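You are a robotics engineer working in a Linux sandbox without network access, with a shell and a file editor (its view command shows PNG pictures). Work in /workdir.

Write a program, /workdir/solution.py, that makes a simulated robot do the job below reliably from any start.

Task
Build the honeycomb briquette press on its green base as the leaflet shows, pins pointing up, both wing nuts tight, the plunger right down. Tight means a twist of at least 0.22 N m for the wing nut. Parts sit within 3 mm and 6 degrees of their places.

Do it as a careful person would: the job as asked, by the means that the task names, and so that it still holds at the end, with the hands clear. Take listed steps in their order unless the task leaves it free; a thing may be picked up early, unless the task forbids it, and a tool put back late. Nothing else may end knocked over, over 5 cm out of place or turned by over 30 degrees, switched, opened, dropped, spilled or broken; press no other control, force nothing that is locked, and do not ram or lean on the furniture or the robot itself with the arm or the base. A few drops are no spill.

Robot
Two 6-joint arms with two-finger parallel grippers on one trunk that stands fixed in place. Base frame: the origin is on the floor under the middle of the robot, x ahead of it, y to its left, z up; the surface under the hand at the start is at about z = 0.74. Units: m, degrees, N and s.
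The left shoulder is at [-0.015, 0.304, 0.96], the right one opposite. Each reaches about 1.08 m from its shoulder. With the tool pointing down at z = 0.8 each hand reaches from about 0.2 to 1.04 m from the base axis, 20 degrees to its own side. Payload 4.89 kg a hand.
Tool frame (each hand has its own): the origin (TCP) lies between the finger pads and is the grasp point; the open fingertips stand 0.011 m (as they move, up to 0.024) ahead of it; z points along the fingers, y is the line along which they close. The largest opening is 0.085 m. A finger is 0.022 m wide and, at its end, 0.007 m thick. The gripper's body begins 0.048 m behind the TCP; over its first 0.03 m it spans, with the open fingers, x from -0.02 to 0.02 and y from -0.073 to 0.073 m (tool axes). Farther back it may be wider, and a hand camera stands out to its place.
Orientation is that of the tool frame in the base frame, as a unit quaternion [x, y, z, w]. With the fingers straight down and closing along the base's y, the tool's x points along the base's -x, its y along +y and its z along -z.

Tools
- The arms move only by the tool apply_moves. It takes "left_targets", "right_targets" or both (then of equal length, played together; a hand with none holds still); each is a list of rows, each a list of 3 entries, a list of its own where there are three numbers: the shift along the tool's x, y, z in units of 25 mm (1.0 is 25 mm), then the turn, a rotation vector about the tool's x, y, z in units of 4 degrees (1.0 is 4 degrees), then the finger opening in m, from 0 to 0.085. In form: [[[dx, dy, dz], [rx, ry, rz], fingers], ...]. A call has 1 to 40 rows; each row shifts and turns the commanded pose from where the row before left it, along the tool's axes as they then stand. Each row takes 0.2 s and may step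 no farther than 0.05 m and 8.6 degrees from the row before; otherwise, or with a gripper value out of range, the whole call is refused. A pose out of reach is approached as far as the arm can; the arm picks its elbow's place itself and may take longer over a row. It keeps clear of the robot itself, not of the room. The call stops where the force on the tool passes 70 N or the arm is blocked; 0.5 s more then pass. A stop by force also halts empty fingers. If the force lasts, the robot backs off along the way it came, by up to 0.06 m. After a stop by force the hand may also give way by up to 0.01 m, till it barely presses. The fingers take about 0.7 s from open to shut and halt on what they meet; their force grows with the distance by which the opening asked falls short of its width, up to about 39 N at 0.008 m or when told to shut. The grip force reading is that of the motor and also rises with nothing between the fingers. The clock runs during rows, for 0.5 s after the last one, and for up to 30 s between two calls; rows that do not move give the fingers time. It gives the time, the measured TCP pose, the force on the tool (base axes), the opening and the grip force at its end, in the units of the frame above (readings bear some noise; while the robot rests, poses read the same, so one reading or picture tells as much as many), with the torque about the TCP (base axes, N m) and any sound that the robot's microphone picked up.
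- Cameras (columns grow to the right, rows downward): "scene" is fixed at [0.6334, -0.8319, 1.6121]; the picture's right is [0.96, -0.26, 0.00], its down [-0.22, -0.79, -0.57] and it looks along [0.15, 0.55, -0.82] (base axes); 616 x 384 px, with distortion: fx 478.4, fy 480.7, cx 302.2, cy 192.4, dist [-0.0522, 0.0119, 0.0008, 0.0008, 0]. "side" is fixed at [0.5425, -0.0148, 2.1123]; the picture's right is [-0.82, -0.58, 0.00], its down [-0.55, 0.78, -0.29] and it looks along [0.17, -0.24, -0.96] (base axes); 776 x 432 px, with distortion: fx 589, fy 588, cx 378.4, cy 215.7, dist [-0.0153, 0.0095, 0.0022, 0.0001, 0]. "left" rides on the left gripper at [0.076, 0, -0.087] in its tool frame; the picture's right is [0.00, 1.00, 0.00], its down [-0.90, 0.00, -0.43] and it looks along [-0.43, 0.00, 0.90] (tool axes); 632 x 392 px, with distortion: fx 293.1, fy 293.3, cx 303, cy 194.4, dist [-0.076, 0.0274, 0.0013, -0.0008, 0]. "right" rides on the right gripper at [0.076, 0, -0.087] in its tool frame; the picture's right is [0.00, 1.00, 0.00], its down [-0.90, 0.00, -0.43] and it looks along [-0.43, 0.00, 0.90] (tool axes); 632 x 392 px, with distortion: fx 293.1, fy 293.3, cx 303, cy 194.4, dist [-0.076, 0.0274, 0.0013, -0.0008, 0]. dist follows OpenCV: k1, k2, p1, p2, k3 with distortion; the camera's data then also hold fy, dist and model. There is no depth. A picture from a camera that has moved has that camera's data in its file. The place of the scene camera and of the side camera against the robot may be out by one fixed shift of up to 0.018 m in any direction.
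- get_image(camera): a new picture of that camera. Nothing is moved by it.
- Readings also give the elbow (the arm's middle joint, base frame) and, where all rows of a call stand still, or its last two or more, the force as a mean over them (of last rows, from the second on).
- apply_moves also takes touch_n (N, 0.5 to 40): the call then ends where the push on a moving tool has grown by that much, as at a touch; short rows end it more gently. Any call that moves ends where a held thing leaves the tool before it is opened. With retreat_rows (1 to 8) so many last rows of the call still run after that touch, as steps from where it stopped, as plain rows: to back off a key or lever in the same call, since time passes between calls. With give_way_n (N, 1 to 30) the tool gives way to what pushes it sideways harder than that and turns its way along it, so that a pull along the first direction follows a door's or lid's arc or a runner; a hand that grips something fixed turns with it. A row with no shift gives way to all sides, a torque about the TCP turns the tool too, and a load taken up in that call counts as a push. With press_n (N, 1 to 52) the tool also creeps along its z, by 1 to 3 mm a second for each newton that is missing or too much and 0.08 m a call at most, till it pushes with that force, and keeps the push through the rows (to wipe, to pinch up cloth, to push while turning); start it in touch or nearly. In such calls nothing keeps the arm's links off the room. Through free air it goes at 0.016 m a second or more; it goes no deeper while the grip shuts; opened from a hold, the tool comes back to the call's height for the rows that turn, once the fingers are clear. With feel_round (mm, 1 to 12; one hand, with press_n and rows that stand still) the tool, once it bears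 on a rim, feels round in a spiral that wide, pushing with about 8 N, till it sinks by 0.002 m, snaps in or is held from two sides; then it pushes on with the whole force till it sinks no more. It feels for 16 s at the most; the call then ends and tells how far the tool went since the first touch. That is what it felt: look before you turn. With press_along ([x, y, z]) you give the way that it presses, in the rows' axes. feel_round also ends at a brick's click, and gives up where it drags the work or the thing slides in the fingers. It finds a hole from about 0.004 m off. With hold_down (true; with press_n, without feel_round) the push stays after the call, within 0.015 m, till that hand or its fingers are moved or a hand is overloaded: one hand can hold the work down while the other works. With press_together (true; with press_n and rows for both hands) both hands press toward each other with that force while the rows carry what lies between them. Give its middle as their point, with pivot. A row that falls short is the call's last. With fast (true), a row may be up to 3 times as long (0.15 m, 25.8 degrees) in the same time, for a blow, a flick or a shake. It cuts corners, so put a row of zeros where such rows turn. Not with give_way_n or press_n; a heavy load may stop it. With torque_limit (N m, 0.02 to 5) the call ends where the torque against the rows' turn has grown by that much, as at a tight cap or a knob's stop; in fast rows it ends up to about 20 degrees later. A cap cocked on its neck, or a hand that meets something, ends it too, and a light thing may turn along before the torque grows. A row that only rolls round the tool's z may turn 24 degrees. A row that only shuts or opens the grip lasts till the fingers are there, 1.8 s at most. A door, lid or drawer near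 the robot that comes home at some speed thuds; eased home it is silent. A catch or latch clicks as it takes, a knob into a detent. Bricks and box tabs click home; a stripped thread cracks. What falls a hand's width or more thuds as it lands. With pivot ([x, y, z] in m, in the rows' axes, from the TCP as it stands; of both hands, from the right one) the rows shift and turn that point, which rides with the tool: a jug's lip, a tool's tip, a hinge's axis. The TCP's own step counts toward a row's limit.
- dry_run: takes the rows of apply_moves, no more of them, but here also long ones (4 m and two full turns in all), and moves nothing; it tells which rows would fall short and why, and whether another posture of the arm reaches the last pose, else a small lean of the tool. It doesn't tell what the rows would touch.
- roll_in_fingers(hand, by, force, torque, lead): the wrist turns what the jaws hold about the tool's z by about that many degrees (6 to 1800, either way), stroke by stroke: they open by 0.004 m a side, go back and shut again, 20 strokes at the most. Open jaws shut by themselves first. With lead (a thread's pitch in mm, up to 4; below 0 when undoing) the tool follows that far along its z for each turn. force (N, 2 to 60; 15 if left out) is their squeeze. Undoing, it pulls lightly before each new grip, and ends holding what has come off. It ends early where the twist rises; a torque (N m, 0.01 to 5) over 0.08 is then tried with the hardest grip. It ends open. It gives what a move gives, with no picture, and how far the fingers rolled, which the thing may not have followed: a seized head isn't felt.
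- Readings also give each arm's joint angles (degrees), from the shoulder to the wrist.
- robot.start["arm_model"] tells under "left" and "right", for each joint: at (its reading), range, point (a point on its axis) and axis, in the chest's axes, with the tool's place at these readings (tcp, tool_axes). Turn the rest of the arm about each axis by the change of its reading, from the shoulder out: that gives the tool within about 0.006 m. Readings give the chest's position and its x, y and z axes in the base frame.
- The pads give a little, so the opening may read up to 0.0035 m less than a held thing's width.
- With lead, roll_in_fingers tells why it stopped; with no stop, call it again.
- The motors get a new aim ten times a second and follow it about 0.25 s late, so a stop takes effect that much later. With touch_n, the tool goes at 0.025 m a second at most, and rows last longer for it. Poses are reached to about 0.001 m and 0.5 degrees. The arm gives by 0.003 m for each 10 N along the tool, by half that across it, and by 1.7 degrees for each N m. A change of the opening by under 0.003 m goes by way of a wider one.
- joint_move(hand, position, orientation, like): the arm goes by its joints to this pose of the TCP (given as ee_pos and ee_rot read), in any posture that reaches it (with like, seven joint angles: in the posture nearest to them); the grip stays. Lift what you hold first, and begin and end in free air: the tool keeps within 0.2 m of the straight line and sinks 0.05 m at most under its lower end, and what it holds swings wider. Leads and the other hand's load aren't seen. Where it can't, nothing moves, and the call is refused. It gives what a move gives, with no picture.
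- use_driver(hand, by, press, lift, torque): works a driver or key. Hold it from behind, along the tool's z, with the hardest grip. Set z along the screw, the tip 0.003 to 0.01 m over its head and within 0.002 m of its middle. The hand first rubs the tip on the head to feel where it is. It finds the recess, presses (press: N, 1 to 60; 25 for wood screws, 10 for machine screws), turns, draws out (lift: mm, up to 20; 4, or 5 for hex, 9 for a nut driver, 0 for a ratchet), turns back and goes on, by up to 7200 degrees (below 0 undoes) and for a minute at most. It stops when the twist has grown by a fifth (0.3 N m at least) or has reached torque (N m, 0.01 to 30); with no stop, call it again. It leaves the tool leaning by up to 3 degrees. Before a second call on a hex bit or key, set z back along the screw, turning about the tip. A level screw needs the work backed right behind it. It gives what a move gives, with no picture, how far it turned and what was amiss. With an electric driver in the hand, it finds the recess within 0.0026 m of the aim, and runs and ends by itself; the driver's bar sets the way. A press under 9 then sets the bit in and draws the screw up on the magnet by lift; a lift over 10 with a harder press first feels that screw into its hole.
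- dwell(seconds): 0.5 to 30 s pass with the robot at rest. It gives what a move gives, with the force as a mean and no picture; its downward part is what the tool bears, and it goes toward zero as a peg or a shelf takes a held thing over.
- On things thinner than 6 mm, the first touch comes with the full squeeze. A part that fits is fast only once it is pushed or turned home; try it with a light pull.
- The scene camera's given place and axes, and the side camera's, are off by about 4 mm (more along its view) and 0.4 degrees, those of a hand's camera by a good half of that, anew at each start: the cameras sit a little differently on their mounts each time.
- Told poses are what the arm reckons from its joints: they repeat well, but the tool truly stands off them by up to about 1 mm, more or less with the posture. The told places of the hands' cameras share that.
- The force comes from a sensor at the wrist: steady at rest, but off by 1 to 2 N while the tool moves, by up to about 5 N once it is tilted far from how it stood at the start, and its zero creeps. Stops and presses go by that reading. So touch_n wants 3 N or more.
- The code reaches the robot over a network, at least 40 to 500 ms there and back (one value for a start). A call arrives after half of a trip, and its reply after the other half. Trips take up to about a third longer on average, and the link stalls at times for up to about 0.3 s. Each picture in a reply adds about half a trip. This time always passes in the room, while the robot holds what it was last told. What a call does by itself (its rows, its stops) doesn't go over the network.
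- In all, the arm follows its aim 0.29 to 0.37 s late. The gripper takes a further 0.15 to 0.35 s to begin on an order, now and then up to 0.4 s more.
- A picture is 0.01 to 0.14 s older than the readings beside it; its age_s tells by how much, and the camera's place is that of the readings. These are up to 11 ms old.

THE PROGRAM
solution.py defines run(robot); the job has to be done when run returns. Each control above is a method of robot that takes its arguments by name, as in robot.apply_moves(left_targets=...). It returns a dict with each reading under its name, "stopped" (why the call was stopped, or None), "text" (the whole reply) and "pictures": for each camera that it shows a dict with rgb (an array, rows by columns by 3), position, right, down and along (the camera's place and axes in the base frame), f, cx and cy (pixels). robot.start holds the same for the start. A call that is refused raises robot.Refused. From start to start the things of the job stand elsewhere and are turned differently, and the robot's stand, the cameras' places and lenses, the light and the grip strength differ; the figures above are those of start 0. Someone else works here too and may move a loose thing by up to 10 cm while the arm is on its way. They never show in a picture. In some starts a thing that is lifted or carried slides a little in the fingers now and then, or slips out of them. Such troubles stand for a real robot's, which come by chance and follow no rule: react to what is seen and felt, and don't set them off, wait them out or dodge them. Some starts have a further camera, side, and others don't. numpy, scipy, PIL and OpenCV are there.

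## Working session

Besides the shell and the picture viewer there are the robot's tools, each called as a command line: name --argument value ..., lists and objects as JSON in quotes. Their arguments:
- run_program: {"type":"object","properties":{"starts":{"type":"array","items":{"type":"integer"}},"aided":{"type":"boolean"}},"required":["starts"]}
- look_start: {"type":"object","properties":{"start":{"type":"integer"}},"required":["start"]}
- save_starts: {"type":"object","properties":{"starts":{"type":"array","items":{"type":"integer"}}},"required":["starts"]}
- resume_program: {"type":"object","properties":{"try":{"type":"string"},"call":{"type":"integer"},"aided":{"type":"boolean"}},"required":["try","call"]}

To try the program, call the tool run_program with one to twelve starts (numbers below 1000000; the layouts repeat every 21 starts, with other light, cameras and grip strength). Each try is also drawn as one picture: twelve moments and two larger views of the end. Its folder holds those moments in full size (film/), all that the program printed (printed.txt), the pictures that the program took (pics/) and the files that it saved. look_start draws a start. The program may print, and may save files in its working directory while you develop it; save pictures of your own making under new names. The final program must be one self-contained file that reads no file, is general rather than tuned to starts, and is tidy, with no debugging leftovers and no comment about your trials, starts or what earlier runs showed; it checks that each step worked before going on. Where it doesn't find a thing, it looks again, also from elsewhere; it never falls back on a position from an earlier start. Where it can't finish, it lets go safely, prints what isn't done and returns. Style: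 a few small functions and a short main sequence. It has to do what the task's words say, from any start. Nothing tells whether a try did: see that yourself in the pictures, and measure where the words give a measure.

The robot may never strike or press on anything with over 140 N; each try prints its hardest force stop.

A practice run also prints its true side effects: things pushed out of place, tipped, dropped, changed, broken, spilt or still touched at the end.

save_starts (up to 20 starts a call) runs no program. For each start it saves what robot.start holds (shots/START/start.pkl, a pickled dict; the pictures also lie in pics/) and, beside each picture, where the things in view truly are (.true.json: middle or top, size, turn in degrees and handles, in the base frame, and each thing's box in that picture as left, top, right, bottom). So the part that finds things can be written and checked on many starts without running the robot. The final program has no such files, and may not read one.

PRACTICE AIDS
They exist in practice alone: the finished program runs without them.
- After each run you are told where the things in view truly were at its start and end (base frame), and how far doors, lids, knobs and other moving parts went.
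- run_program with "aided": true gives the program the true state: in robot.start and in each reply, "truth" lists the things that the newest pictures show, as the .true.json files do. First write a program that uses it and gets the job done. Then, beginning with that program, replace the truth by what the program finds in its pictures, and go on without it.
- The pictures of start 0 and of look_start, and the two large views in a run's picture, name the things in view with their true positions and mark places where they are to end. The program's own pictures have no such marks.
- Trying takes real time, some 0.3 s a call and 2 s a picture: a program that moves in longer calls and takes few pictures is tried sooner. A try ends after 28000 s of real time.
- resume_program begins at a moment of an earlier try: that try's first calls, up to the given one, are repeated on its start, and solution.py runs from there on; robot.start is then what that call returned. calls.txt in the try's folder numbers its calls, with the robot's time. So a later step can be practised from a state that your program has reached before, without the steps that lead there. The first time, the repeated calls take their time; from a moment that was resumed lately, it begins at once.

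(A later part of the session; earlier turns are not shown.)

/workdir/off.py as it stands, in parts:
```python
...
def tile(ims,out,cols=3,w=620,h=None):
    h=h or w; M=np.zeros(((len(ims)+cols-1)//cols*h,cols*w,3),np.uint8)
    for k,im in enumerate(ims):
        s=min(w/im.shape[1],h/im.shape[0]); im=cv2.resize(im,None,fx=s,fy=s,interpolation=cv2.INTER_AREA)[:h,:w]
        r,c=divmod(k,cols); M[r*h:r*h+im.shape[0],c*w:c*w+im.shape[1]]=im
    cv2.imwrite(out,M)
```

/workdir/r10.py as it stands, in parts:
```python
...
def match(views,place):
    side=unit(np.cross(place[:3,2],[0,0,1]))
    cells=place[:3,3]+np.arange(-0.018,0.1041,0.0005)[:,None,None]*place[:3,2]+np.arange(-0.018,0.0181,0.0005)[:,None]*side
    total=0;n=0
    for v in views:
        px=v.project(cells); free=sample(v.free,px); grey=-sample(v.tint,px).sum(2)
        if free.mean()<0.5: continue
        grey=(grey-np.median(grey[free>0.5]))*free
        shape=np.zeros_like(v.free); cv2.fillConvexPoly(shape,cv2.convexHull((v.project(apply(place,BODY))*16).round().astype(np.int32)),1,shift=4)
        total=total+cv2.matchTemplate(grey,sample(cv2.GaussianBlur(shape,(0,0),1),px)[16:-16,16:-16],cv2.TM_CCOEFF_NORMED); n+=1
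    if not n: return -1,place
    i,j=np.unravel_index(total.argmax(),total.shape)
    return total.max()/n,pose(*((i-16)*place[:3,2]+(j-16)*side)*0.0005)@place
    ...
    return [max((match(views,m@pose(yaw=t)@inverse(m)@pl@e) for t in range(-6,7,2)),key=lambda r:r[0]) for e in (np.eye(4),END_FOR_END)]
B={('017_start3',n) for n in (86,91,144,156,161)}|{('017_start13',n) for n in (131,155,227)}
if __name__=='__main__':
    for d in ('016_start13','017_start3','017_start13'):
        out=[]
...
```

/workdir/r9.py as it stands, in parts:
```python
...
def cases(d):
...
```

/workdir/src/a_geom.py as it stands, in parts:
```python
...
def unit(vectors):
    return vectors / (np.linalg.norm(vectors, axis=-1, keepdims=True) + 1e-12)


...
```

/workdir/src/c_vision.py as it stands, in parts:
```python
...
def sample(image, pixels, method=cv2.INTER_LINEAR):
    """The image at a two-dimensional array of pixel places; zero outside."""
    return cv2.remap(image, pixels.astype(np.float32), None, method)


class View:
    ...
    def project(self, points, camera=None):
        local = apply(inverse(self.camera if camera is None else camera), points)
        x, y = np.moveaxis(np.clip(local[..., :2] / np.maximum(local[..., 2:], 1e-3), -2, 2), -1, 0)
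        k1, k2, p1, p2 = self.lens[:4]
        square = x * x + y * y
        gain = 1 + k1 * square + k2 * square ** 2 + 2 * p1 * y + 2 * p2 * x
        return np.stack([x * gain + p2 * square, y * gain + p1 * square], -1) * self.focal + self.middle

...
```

```bash
cd /workdir && sed -i 's|grey=(grey-np.median(grey\[free>0.5\]))\*free|lo,hi=np.percentile(grey[free>0.5],[40,88]); grey=np.clip((grey-lo)/(hi-lo),C0,C1)*free|; s|^BODY=|C0,C1=map(float,sys.argv[2:4]) if len(sys.argv)>3 else (0.2,0.6)\nBODY=|' r10.py && export OMP_NUM_THREADS=1 && (python3 r10.py 0.011 0.2 0.6 > o1.txt & python3 r10.py 0.011 0.1 0.4 > o2.txt; wait); cat o1.txt o2.txt; cat > r11.py <<'E'
from r9 import *
ims=[]
for d in ('016_start13','017_start3','017_start13'):
    for n,v,pl in cases(d)[:(22 if d=='017_start3' else 5)]:
        if n in (91,94,111,141,144,161,164,207,224,254,271,237,261,155,203): continue
        side=unit(np.cross(pl[:3,2],[0,0,1]))
        cells=pl[:3,3]+np.arange(-0.018,0.1041,0.0005)[:,None,None]*pl[:3,2]+np.arange(-0.018,0.0181,0.0005)[:,None]*side
        g=-sample(v.tint,v.project(cells)).sum(2); lo,hi=np.percentile(g,[40,88])
        im=cv2.cvtColor((np.clip((g-lo)/(hi-lo)*0.6+0.2,0,1)*255).astype(np.uint8)[::-1],cv2.COLOR_GRAY2BGR); cv2.putText(im,str(n),(2,120),0,0.4,(0,255,255),1); ims.append(im)
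tile(ims,'v/a.png',15,120,400)
E
python3 r11.py
```

```text
Traceback (most recent call last):
  File "/workdir/r10.py", line 27, in <module>
    a,b=both([v],pl)[::-1 if (d,n) in B else 1]; out.append('%d:%.2f%+.3f'%(n,a[0],a[0]-b[0]))
        ~~~~^^^^^^^^
  File "/workdir/r10.py", line 21, in both
    return [max((match(views,m@pose(yaw=t)@inverse(m)@pl@e) for t in range(-6,7,2)),key=lambda r:r[0]) for e in (np.eye(4),END_FOR_END)]
            ~~~^^^^^^^^^^^^^^^^^^^^^^^^^^^^^^^^^^^^^^^^^^^^^^^^^^^^^^^^^^^^^^^^^^^^^^^^^^^^^^^^^^^^^^^
  File "/workdir/r10.py", line 21, in <genexpr>
    return [max((match(views,m@pose(yaw=t)@inverse(m)@pl@e) for t in range(-6,7,2)),key=lambda r:r[0]) for e in (np.eye(4),END_FOR_END)]
                 ~~~~~^^^^^^^^^^^^^^^^^^^^^^^^^^^^^^^^^^^^^
  File "/workdir/r10.py", line 15, in match
    total=total+cv2.matchTemplate(grey,sample(cv2.GaussianBlur(shape,(0,0),1),px)[16:-16,16:-16],cv2.TM_CCOEFF_NORMED); n+=1
                ~~~~~~~~~~~~~~~~~^^^^^^^^^^^^^^^^^^^^^^^^^^^^^^^^^^^^^^^^^^^^^^^^^^^^^^^^^^^^^^^^^^^^^^^^^^^^^^^^^^^^^
cv2.error: OpenCV(4.12.0) /io/opencv/modules/imgproc/src/templmatch.cpp:1168: error: (-215:Assertion failed) (depth == CV_8U || depth == CV_32F) && type == _templ.type() && _img.dims() <= 2 in function 'matchTemplate'

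Traceback (most recent call last):
  File "/workdir/r10.py", line 27, in <module>
    a,b=both([v],pl)[::-1 if (d,n) in B else 1]; out.append('%d:%.2f%+.3f'%(n,a[0],a[0]-b[0]))
        ~~~~^^^^^^^^
  File "/workdir/r10.py", line 21, in both
    return [max((match(views,m@pose(yaw=t)@inverse(m)@pl@e) for t in range(-6,7,2)),key=lambda r:r[0]) for e in (np.eye(4),END_FOR_END)]
            ~~~^^^^^^^^^^^^^^^^^^^^^^^^^^^^^^^^^^^^^^^^^^^^^^^^^^^^^^^^^^^^^^^^^^^^^^^^^^^^^^^^^^^^^^^
  File "/workdir/r10.py", line 21, in <genexpr>
    return [max((match(views,m@pose(yaw=t)@inverse(m)@pl@e) for t in range(-6,7,2)),key=lambda r:r[0]) for e in (np.eye(4),END_FOR_END)]
                 ~~~~~^^^^^^^^^^^^^^^^^^^^^^^^^^^^^^^^^^^^^
  File "/workdir/r10.py", line 15, in match
    total=total+cv2.matchTemplate(grey,sample(cv2.GaussianBlur(shape,(0,0),1),px)[16:-16,16:-16],cv2.TM_CCOEFF_NORMED); n+=1
                ~~~~~~~~~~~~~~~~~^^^^^^^^^^^^^^^^^^^^^^^^^^^^^^^^^^^^^^^^^^^^^^^^^^^^^^^^^^^^^^^^^^^^^^^^^^^^^^^^^^^^^
cv2.error: OpenCV(4.12.0) /io/opencv/modules/imgproc/src/templmatch.cpp:1168: error: (-215:Assertion failed) (depth == CV_8U || depth == CV_32F) && type == _templ.type() && _img.dims() <= 2 in function 'matchTemplate'
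```

View /workdir/v/a.png

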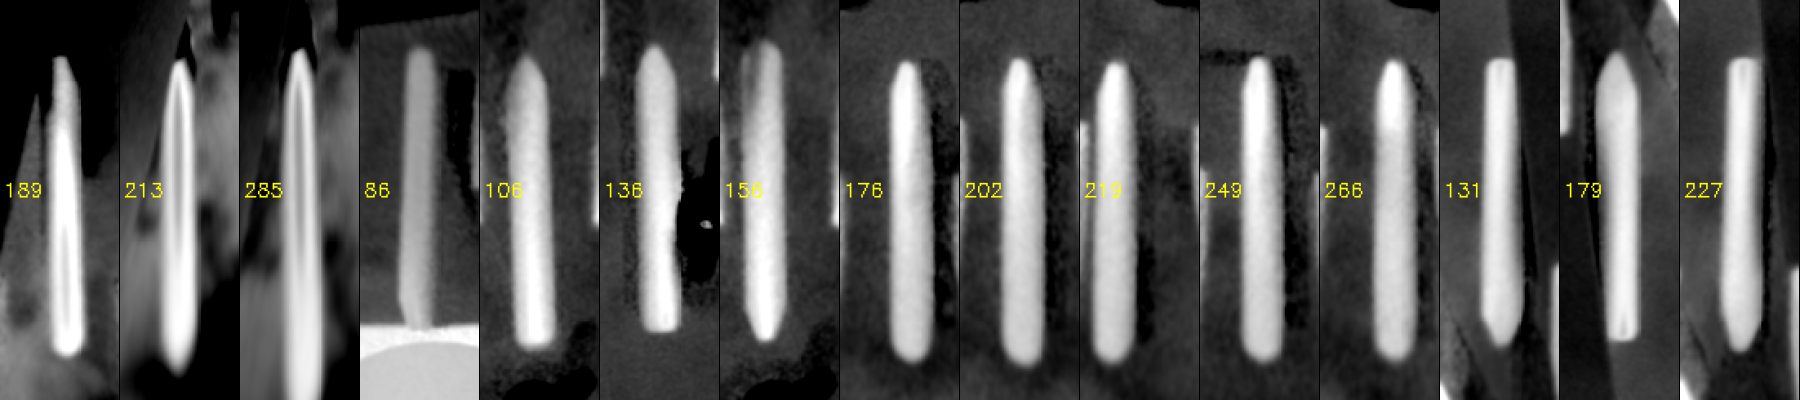

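```bash
cd /workdir && wc -l src/*.py && cat mk.sh lg.sh && cat src/a_geom.py src/b_parts.py
```

```text
   86 src/a_geom.py
  131 src/b_parts.py
  273 src/c_vision.py
  124 src/d_hand.py
  188 src/e_bench.py
  256 src/f_grip.py
  145 src/g_job.py
 1203 total
#!/bin/bash
# mk.sh [extra files] : development build
cd /workdir; cat src/*.py "$@" dev_tail.py > solution.py; python3 -m py_compile solution.py
#!/bin/bash
# lg.sh run from-pattern count : log without calls, picture numbers folded in
awk '/^  #[0-9]+ picture/{p=$1;next} /^  #/{next} {print p, $0}' runs/$1/log.txt | sed -n "/$2/,\$p" | grep -v -E '^#[0-9]+ (route)' | sed -E 's/ +/ /g; s/\[ /[/g; s/([0-9]\.[0-9]{3})[0-9]+/\1/g; s/([0-9]{2}\.)[0-9]{3}/\1/g' | cut -c1-${4:-190} | head -${3:-40}
"""Builds the honeycomb briquette press with the right arm and its hand camera.

Every part has a wire model. It is found by colour, matched by its edges, looked at
again just before it is gripped, measured in the hand, set down by touch and checked.
Poses are 4 x 4 matrices in the robot's base frame; lengths are in m, angles in degrees.
"""
from contextlib import suppress
from copy import copy
from dataclasses import dataclass, field, replace
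from functools import cached_property
from itertools import product

import cv2
import numpy as np
from scipy.ndimage import grey_closing, grey_erosion, maximum_filter
from scipy.spatial import cKDTree
from scipy.spatial.transform import Rotation


class Trouble(Exception):
    """A step did not work."""


# ---------------------------------------------------------------- geometry

def pose(x=0.0, y=0.0, z=0.0, yaw=0.0):
    return twist([x, y, z, 0, 0, yaw])


def twist(values):
    """The pose made of a shift and a rotation vector."""
    result = np.eye(4)
    result[:3, :3] = Rotation.from_rotvec(np.radians(values[3:])).as_matrix()
    result[:3, 3] = values[:3]
    return result


def untwist(frame):
    return np.r_[frame[:3, 3], np.degrees(Rotation.from_matrix(frame[:3, :3]).as_rotvec())]


def inverse(frame):
    return np.linalg.inv(frame)


def apply(frame, points):
    return np.asarray(points) @ frame[:3, :3].T + frame[:3, 3]


def apply_each(frames, points):
    return points @ frames[:, :3, :3].transpose(0, 2, 1) + frames[:, None, :3, 3]


def raised(frame, height):
    return pose(z=height) @ frame


def heading(vector):
    return np.degrees(np.arctan2(vector[1], vector[0]))


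def yaw_of(frame):
    return heading(frame[:3, 0])


def tilt_of(frame):
    return np.degrees(np.arccos(np.clip(frame[2, 2], -1, 1)))


def wrap(angle, period=360):
    return (angle + period / 2) % period - period / 2


def unit(vectors):
    return vectors / (np.linalg.norm(vectors, axis=-1, keepdims=True) + 1e-12)


def polar(radius, angle, z=0.0):
    angle = np.radians(angle)
    return np.stack(np.broadcast_arrays(radius * np.cos(angle), radius * np.sin(angle), z), -1)


def apart(first, second):
    """Level distance between two poses."""
    return np.linalg.norm(first[:2, 3] - second[:2, 3])


# ---------------------------------------------------------------- the parts

def arc(centre, radius, count, start=0, end=360):
    """Edge points with their directions, six numbers each."""
    angles = start + (np.arange(count) + 0.5) * (end - start) / count
    return np.c_[centre + polar(radius, angles), polar(1, angles + 90)]


def line(start, end, count):
    start, end = np.array(start, float), np.array(end, float)
    share = (np.arange(count)[:, None] + 0.5) / count
    return np.c_[start + share * (end - start), np.tile(unit(end - start), (count, 1))]


def both_ends(*edges):
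    """The edges together with their copy half a turn round."""
    edges = np.vstack(edges)
    return np.vstack([edges, edges * [-1, -1, 1, -1, -1, 1]])


def thinned(points):
    return points[np.unique(np.round(points / 0.003), axis=0, return_index=True)[1]]


def dotted(edges):
    return thinned(np.vstack([edges[:, :3] + along * edges[:, 3:] for along in (0, -0.002, 0.002, -0.004, 0.004)]))


def honeycomb(radius, z):
    return np.vstack([arc(hole + [0, 0, z], radius, 12) for hole in HOLES])


def ears(z, hole):
    return both_ends(arc([STUD, 0, z], hole, 14), arc([0.087, 0, z], 0.016, 10, -90, 90),
                     *[line([0.054, y, z], [0.087, y, z], 6) for y in (-0.016, 0.016)])


def wings():
    corners = [(0.0055, 0.011), (0.0111, 0.0237), (0.0177, 0.0237), (0.0188, 0.0135), (0.0132, 0.001)]
    return both_ends(*[line([a[0], y, a[1]], [b[0], y, b[1]], 3)
                       for a, b in zip(corners, corners[1:]) for y in (-0.0019, 0.0019)],
                     *[line([x, -0.0015, z], [x, 0.0015, z], 3) for x, z in corners[1:4]])


@dataclass
class Part:
    """A part's shape about the middle of its foot, and its colour."""
    name: str
    edges: np.ndarray
    period: float                               # it looks the same after this turn; 0 if round
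    colour: tuple = ()                          # ranges of log(R/G) and log(G/B)
    patch: tuple = ()                           # radii with and without that colour, and their height
    rods: list = field(default_factory=list)    # round bodies: both ends, the radius at each
    rests: tuple = (0,)                         # heights over the table at which it may stand, as laid out first
    sunk: float = 0.0                           # so much of it may be hidden in a hole while it stands

    def outline(self, eye):
        """The edges that can be seen from eye, the flanks of the round bodies among them."""
        edges = [self.edges]
        for start, end, first, last in self.rods:
            start, end = np.array(start), np.array(end)
            axis = unit(end - start)
            toward = eye - start - (eye - start) @ axis * axis
            sine = min(first / (np.linalg.norm(toward) + 1e-9), 1.0)
            for side in (-1, 1):
                out = unit(toward) * sine + side * np.cross(axis, unit(toward)) * np.sqrt(1 - sine ** 2)
                edges.append(line(start + first * out, end + last * out, 2 + int((end - start) @ axis / 0.006)))
        edges = np.vstack(edges)
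        rays = edges[:, None, :3] + unit(eye - edges[:, None, :3]) * np.arange(0.003, 0.16, 0.004)[:, None]
        for start, end, first, last in self.rods:
            span = np.subtract(end, start)
            share = (rays - start) @ span / (span @ span)
            off = np.linalg.norm(rays - start - share[..., None] * span, axis=-1)
            seen = ~((share > 0) & (share < 1) & (off < 0.93 * (first + share * (last - first)))).any(1)
            edges, rays = edges[seen], rays[seen]
        return edges

    @cached_property
    def surface(self):
        """Points all along the part's edges and flanks."""
        return dotted(np.vstack([self.outline(eye) for eye in polar(0.3, np.arange(0, 360, 72), 0.3)]))

    @cached_property
    def middle(self):
        return self.surface.mean(0)

    @cached_property
    def outlines(self):
        """A few points of the outline as it is seen from each of the SIDES."""
        return np.array([edges[np.linspace(0, len(edges) - 1, 28).astype(int)]
                         for edges in map(self.outline, self.middle + 0.3 * SIDES)])

    @cached_property
    def solid(self):
        """The surface, with the faces within its edges filled in."""
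        rim = dotted(self.edges)
        return thinned(np.vstack([self.surface] + [rim * [share, share, 1] for share in np.linspace(1, 0, 30)]))


SIDES = unit(np.random.default_rng(0).normal(size=(400, 3)))
STUD = 0.088                                    # the studs' distance from the middle of the base
HOLES = np.vstack([[0, 0, 0], polar(0.028, np.arange(0, 360, 60))])
BASE_HEIGHT = 0.022
SLOTS = 0.032 * np.arange(-3, 4)                # along the pin block
GREY = ((-0.3, 0.07), (-0.25, 0.08))
YELLOW = ((-0.05, 0.5), (0.6, 4))

BASE = Part("base", np.vstack([honeycomb(0.0065, 0), both_ends(
    line([-0.1, 0.057, 0], [0.1, 0.057, 0], 16), line([0.107, -0.05, 0], [0.107, 0.05, 0], 8))]),
    180, ((-2, -0.25), (0, 0.5)), (0.045, 0.125, 0),
    [([x, 0, 0], [x, 0, 0.024], 0.004, 0.004) for x in (-STUD, STUD)])
PLATE = Part("lifting plate", np.vstack([honeycomb(0.007, 0.006), ears(0.006, 0.005), both_ends(
    arc([0, 0, 0.006], 0.052, 20, 22, 158))]), 180, GREY, (0.043, 0.064, 0.006), rests=(0.014, 0))
PIN = Part("pin", np.vstack([arc([0, 0, 0.086], 0.0024, 14), arc([0, 0, 0], 0.006, 14)]), 0, sunk=0.02,
           rests=(0.006, 0, 0.008, 0.022, 0.024, 0.028),
           rods=[([0, 0, 0], [0, 0, 0.077], 0.006, 0.006), ([0, 0, 0.077], [0, 0, 0.086], 0.006, 0.0024)])
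RACK = Part("pin block", both_ends(line([-0.112, 0.024, 0.024], [0.112, 0.024, 0.024], 24),
                                   line([0.112, -0.024, 0.024], [0.112, 0.024, 0.024], 6)), 180)
BARREL = Part("barrel", np.vstack([arc([0, 0, 0.07], 0.048, 40), arc([0, 0, 0.07], 0.045, 40), ears(0.005, 0.0048)]),
              180, ((0.35, 3), (-0.3, 0.6)), (0.04, 0.075, 0.06), [([0, 0, 0.005], [0, 0, 0.069], 0.048, 0.048)])
NUT = Part("wing nut", np.vstack([wings(), both_ends(
    arc([0, 0, 0.011], 0.0043, 8, 0, 180), arc([0, 0, 0.011], 0.009, 8, 25, 155), arc([0, 0, 0], 0.009, 12, 20, 160))]),
    180, YELLOW, (0.006, 0.028, 0.009), [([0, 0, 0], [0, 0, 0.011], 0.009, 0.009)], (0, 0.022, 0.033, 0.037, 0.041))
COLLAR = Part("collar", np.vstack([arc([0, 0, 0.034], 0.062, 60), arc([0, 0, 0.012], 0.045, 30)]),
              0, YELLOW, (0.055, 0.078, 0.026))
PLUNGER = Part("plunger", np.vstack([honeycomb(0.0072, 0.006), arc([0, 0, 0.006], 0.044, 36)]),
               180, GREY, (0.039, 0.056, 0.006),
               [([0, -0.05, 0.132], [0, 0.05, 0.132], 0.011, 0.011)]
               + [([0, y, 0.006], [0, y, 0.122], 0.003, 0.003) for y in (-0.037, 0.037)])
```

```bash
cd /workdir && cat src/c_vision.py
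```

```text
# ---------------------------------------------------------------- seeing

def sample(image, pixels, method=cv2.INTER_LINEAR):
    """The image at a two-dimensional array of pixel places; zero outside."""
    return cv2.remap(image, pixels.astype(np.float32), None, method)


class View:
    """A picture with its camera. mount corrects the told place of the camera."""

    def __init__(self, picture, mount=np.eye(4)):
        self.told = np.eye(4)
        self.told[:3] = np.array([picture[key] for key in ("right", "down", "along", "position")]).T
        self.mount = mount
        self.focal = np.array([picture["f"], picture.get("fy", picture["f"])])
        self.middle = np.array([picture["cx"], picture["cy"]])
        self.lens = picture.get("dist", [0] * 5)
        rgb = picture["rgb"].astype(np.float32)
        self.light = cv2.GaussianBlur((rgb / 255) ** 2, (0, 0), 0.7)
        logs = np.log(cv2.GaussianBlur(rgb, (0, 0), 0.9) + 4)
        self.tint, self.blue = -np.diff(logs, axis=2), logs[..., 2].copy()
        across, down = (cv2.Sobel(logs, cv2.CV_32F, *order, scale=1 / 8) for order in ((1, 0), (0, 1)))
        doubled = np.dstack([(across ** 2 - down ** 2).sum(2), (2 * across * down).sum(2)])
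        self.grain = cv2.GaussianBlur(doubled / ((across ** 2 + down ** 2).sum(2)[..., None] + 0.003), (0, 0), 0.8)
        self.free = np.pad(np.ones(np.subtract(rgb.shape[:2], 8), np.float32), 4)

    @property
    def camera(self):
        return self.told @ self.mount

    def project(self, points, camera=None):
        local = apply(inverse(self.camera if camera is None else camera), points)
        x, y = np.moveaxis(np.clip(local[..., :2] / np.maximum(local[..., 2:], 1e-3), -2, 2), -1, 0)
        k1, k2, p1, p2 = self.lens[:4]
        square = x * x + y * y
        gain = 1 + k1 * square + k2 * square ** 2 + 2 * p1 * y + 2 * p2 * x
        return np.stack([x * gain + p2 * square, y * gain + p1 * square], -1) * self.focal + self.middle

    def without(self, bodies):
        """The view with all left out that these convex bodies cover."""
        view = copy(self)
        view.free = self.free.copy()
        for corners in bodies:
            cv2.fillConvexPoly(view.free, cv2.convexHull(self.project(corners).round().astype(np.int32)), 0)
        view.grain = self.grain * view.free[..., None]
        return view

    def matches(self, colour):
        """How well each pixel has the colour, from 0 to 1."""
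        low, high = np.array(colour, np.float32).T
        return np.clip(np.minimum(self.tint - low, high - self.tint).min(2) / 0.08 + 0.5, 0, 1) * self.free

    def outline(self, part, place):
        """The part's edges in sight: their points on the part, their pixels and their normals there."""
        edges = part.outline(apply(inverse(place), self.camera[:3, 3]))
        edges = edges[edges[:, 2] >= part.sunk * (tilt_of(place) < 15)]
        pixels = self.project(apply(place, edges[:, :3]))
        along = unit(self.project(apply(place, edges[:, :3] + 1e-4 * edges[:, 3:])) - pixels)
        seen = sample(self.free, pixels[None])[0] > 0.99
        return edges[seen, :3], pixels[seen], along[seen, ::-1] * [1, -1]

    def nearest_edges(self, pixels, normals, reach):
        """The picture's edges next to these pixels, along the normals, and a weight for each."""
        steps = np.arange(-reach - 1, reach + 1.01, 0.25)
        profile = sample(self.light, pixels[:, None] + steps[:, None] * normals[:, None], cv2.INTER_CUBIC)
        slope = np.linalg.norm((profile[:, 4:] - profile[:, :-4]) / (profile.mean(1, keepdims=True) + 0.004), axis=2)
        before, here, after, steps = slope[:, :-2], slope[:, 1:-1], slope[:, 2:], steps[3:-3]
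        peaks = np.sqrt(here) * (here >= before) * (here > after) * np.exp(-0.5 * (steps / reach) ** 2)
        best = np.arange(len(pixels)), peaks.argmax(1)
        fine = (before - after)[best] / np.minimum((before - 2 * here + after)[best], -1e-6) / 8
        weight = np.clip(here[best] / 0.25, 0, 1) ** 2 * (peaks[best] > 0)
        return pixels + normals * (steps[best[1]] + np.clip(fine, -0.25, 0.25))[:, None], weight


def agreement(views, part, place, shifts=np.zeros((1, 2))):
    """How well the pictures show the part's edges, from -1 to 1, for each level shift of place."""
    total, count = np.zeros(len(shifts)), 0
    for view in views:
        points, pixels, normals = view.outline(part, place)
        if len(points):
            flow = [view.project(apply(place, points) + step) - pixels for step in 0.001 * np.eye(3)[:2]]
            grain = sample(view.grain, pixels + np.tensordot(shifts / 0.001, flow, 1))
            doubled = np.c_[normals[:, 0] ** 2 - normals[:, 1] ** 2, 2 * normals.prod(1)]
            total += grain.reshape(len(shifts), -1) @ doubled.ravel()
            count += len(points)
    return total / max(count, len(part.edges) * (0.3 + 0.2 * len(views)))


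def square_grid(reach, step):
    steps = np.arange(-round(reach / step), round(reach / step) + 1) * step
    return np.stack(np.meshgrid(steps, steps), -1)


def search(views, part, place, reach, swing):
    """The best match within reach of place and within swing of its yaw."""
    shifts = square_grid(reach, 0.0015).reshape(-1, 2)
    step = min(0.2 / np.linalg.norm(part.edges[:, :2], axis=1).max(), 10)
    turns = np.linspace(-swing, swing, 2 * int(swing / step + 0.5) + 1) if part.period else [0]
    scores = np.array([agreement(views, part, place @ pose(yaw=turn), shifts) for turn in turns])
    turn, shift = np.unravel_index(scores.argmax(), scores.shape)
    return pose(*shifts[shift]) @ place @ pose(yaw=turns[turn])


ON_TABLE = [0.01, 0.01, 0, 0, 0, 5]
ANY_WAY = [0.003] * 3 + [3] * 3
MOUNT_PLAY = [0.003] * 3 + [0.4] * 3


def fit(views, part, place, play=ON_TABLE, frame=None, mount_play=[0] * 6, reaches=(4, 2.5, 1.5, 1.5)):
    """Draws the part onto the pictures' edges. play is how far it may be off along and about the axes
    of frame (level ones if left out); with mount_play, the camera's mount is corrected along with it."""
    frame = pose(*apply(place, part.middle)) if frame is None else frame
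    scale, mount = np.r_[play, mount_play], views[0].mount
    basis = np.diag(scale)[scale > 0]
    state = np.zeros(len(basis))

    def unpack(state):
        change = state @ basis
        return frame @ twist(change[:6]) @ inverse(frame) @ place, mount @ twist(change[6:])

    def misses(state, found):
        where, mounted = unpack(state)
        return np.concatenate([((view.project(apply(where, points), view.told @ mounted) - edges) * normals).sum(1)
                               for view, points, normals, edges, _ in found])

    for reach in reaches:
        outlines = [(view, *view.outline(part, unpack(state)[0])) for view in views]
        found = [(view, points, normals, *view.nearest_edges(pixels, normals, reach))
                 for view, points, pixels, normals in outlines if len(points)]
        if not found:
            break
        miss = misses(state, found)
        slopes = np.array([(misses(state + 0.01 * e, found) - miss) / 0.01 for e in np.eye(len(state))]).T
        step = 0 * state
        for _ in range(8):
            weight = np.concatenate([item[-1] for item in found]) / (1 + ((miss + slopes @ step) * 4 / reach) ** 2)
            step = -np.linalg.solve(slopes.T * weight @ slopes + np.eye(len(state)), slopes.T * weight @ miss + state)
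        state = state + step
        for view in views:
            view.mount = unpack(state)[1]
    return unpack(state)[0]


def true_mount(views, base):
    """Corrects the camera's mount in views of the base from all sides, and gives the base's pose."""
    def match(shift):
        for view in views:
            view.mount = pose(*shift)
        place = search(views, BASE, base, 0.009, 0)
        return agreement(views, BASE, place)[0], place
    base = pose(*base[:3, 3], np.median([yaw_of(fit([view], BASE, search([view], BASE, base, 0.02, 6)))
                                         for view in views]))
    _, base = match(max(square_grid(0.012, 0.002).reshape(-1, 2), key=lambda shift: match(shift)[0]))
    return fit(views, BASE, base, mount_play=MOUNT_PLAY, reaches=(4, 4, 2.5, 1.5, 1.5))


def colour_map(views, part, place, reach):
    """Cells around place and how much the pictures have a patch of the part's colour and size there."""
    inner, outer, height = part.patch
    cells = square_grid(reach + outer, 0.003) + place[:2, 3]
    points = np.dstack([cells, np.full(cells.shape[:2], place[2, 3] + height)])
    pixels = [view.project(points) for view in views]
    colour = sum(sample(view.matches(part.colour), at) for view, at in zip(views, pixels))
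    colour /= sum(sample(view.free, at) for view, at in zip(views, pixels)) + 0.5
    radii = np.linalg.norm(square_grid(outer + 0.003, 0.003), axis=2)
    inside, outside = (abs(radii - radius) < 0.003 for radius in (inner, outer))
    scores = cv2.filter2D(colour, -1, inside / inside.sum() - outside / outside.sum())
    return cells, scores * (np.linalg.norm(cells - place[:2, 3], axis=2) <= reach)


def edge_map(views, part, place, reach):
    """The same for a round part without a colour of its own, by its edges alone."""
    shifts = square_grid(0.02, 0.002)
    scores = np.block([[agreement(views, part, pose(*tile) @ place, shifts.reshape(-1, 2)).reshape(shifts.shape[:2])
                        for tile in row] for row in square_grid(reach, 0.042)])
    return square_grid((len(scores) - 1) * 0.001, 0.002) + place[:2, 3], scores


def find(views, part, place, reach, count=3):
    """Upright parts within reach of place, at its height: (score, pose), the best first."""
    cells, scores = (colour_map if part.colour else edge_map)(views, part, place, reach)
    tops = (scores == maximum_filter(scores, 9)) & (scores > 0.1)
    results = []
    for k in np.argsort(-scores[tops])[:count]:
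        spot = pose(*cells[tops][k], place[2, 3])
        spot = fit(views, part, search(views, part, spot, 0.009 if part.colour else 0.002, part.period / 2))
        colour = colour_map(views, part, spot, 0.001)[1].max() if part.colour else scores[tops][k]
        results.append(((agreement(views, part, spot)[0] + colour) / 2, spot))
    results.sort(key=lambda result: -result[0])
    return [result for k, result in enumerate(results)
            if all(apart(result[1], other[1]) > 0.012 for other in results[:k])]


def find_rack(views, place, reach):
    """The pin block within reach of place, by its row of pins: (score, pose)."""
    def row_score(rack):
        return np.mean([agreement(views, PIN, rack @ pose(slot, 0, PIN.rests[0]), shifts).max() for slot in SLOTS])
    cells, scores = edge_map(views, PIN, raised(place, PIN.rests[0]), reach)
    rows, columns = np.indices(scores.shape)
    grid, scores, best = np.dstack([columns, rows]), np.clip(scores, 0, 0.4).astype(np.float32), (0, place)
    for yaw in np.arange(0, 180, 0.75):
        total = np.mean([sample(scores, grid + slot[:2] / 0.002) for slot in polar(SLOTS, yaw)], axis=0)
        if total.max() > best[0]:
            best = total.max(), pose(*cells.reshape(-1, 2)[total.argmax()], place[2, 3], yaw)
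    shifts = square_grid(0.002, 0.001).reshape(-1, 2)
    rack = max((best[1] @ pose(slot) for slot in SLOTS[1:-1]), key=row_score)
    return row_score(rack), rack


def gleam(view, places):
    """How well a bright streak runs the length of a pin, and no farther, at each of the places."""
    feet, axes = places[:, None, :3, 3], places[:, None, :3, 2]
    points, eye = feet + axes * np.r_[-0.006, np.linspace(0.005, 0.078, 6), 0.092][:, None], unit(view.camera[:3, 3] - feet)
    side, top = unit(np.cross(axes, eye)), unit(np.cross(axes, np.cross(eye + [0, 0, 1], axes)))
    bright, *flanks = (sample(view.blue, view.project(points + 0.0057 * out)) for out in (top, side, -side))
    streak = np.clip((bright - np.max(flanks, axis=0)) / 0.4, -0.3, 1) * sample(view.free, view.project(points))
    return streak[:, 1:-1].mean(1) - np.clip(streak[:, [0, -1]], 0, 1).mean(1) / 2


def likeness(views, part, places):
    """A quick score up to 1 for each of many poses: by the part's edges and its colour, or a lying pin's gleam."""
    total, seen, standing = np.zeros(len(places)), 0.5, places[:, 2, 2] ** 2
    for view in views:
        eyes = np.einsum("nij,ni->nj", places[:, :3, :3], view.camera[:3, 3] - places[:, :3, 3]) - part.middle
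        edges = part.outlines[(eyes @ SIDES.T).argmax(1)]
        pixels, ahead = (view.project(apply_each(places, edges[..., :3] + step * edges[..., 3:])) for step in (0, 1e-4))
        x, y = np.moveaxis(unit(ahead - pixels), -1, 0)
        edged = (sample(view.grain, pixels) * np.dstack([y * y - x * x, -2 * x * y])).sum(2).mean(1)
        if part.colour:
            colour = cv2.GaussianBlur(cv2.dilate(view.matches(part.colour), None), (0, 0), 1) * view.free
            total += edged + sample(colour, pixels).mean(1)
        else:
            total += edged * (1 + standing) + gleam(view, places) * (1 - standing)
        seen += sample(view.free, pixels).mean(1)
    return total / seen / 2


def hunt(score, part, near, ground):
    """The best pose for a part that rests on the ground in any way: random poses, bred by their score."""
    rng, count = np.random.default_rng(0), 30000
    turns = Rotation.from_quat(rng.normal(size=(count, 4)) * np.where(np.arange(count)[:, None] % 4, 1, [0, 0, 1, 1]))
    middles = rng.normal(near, rng.uniform(0.02, 0.15, (count, 1)))
    hull = part.surface[::len(part.surface) // 40] - part.middle
    for scale in np.geomspace(1, 0.06, 14):
        places = np.tile(np.eye(4), (len(middles), 1, 1))
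        places[:, :3, :3], places[:, :2, 3] = turns.as_matrix(), middles[:, :2]
        points = apply_each(places, hull)
        rest, steep = (ground(points) - points[..., 2]).max(1), places[:, 2, 2] > 0.9
        middles[:, 2] = np.clip(middles[:, 2], rest - 0.001 - part.sunk * steep, rest + 0.003)
        places[:, :3, 3] = middles - turns.apply(part.middle)
        order = np.argsort(4 * np.minimum(middles[:, 2] - ground(middles[:, None])[:, 0], 0.014) - score(places))
        kinds = np.c_[middles / 0.02, 1.5 * places[:, :3, 2], 1.5 * abs(places[:, :3, 0]) * bool(part.period)].round()
        best = order[np.sort(np.unique(kinds[order], axis=0, return_index=True)[1])][:int(600 * scale ** 1.5)]
        young = np.repeat(best, int(40 / scale ** 0.7))
        size = scale * rng.random((len(young), 1)) ** 1.5 * (np.diff(young, prepend=-1) == 0)[:, None]
        flips = np.pi * np.eye(10, 3)[rng.integers(0, 10, len(young))] * (size > 0)
        turns = Rotation.from_rotvec(rng.normal(0, 0.4 * size, flips.shape)) * turns[young] * Rotation.from_rotvec(flips)
        middles = rng.normal(middles[young], 0.015 * size)
    return places[order[0]]


def fingertip(opening):
    """How far the fingertips stand ahead of the TCP."""
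    return np.sqrt(0.0575 ** 2 - (opening / 2 - 0.0057) ** 2) - 0.0335


def finger_bodies(tool, opening):
    tip = fingertip(opening) + 0.0005
    return [apply(tool, [[x, side * (opening / 2 + y), z] for z, half, thick in sections
                         for x in (-half, half) for y in (0.0003, thick)]) for side in (-1, 1)
            for sections in (((tip, 0.012, 0.009), (tip - 0.007, 0.012, 0.015), (tip - 0.042, 0.013, 0.016)),
                             ((tip - 0.04, 0.015, 0.016), (tip - 0.046, 0.02, 0.03), (-0.07, 0.02, 0.065)))]
```

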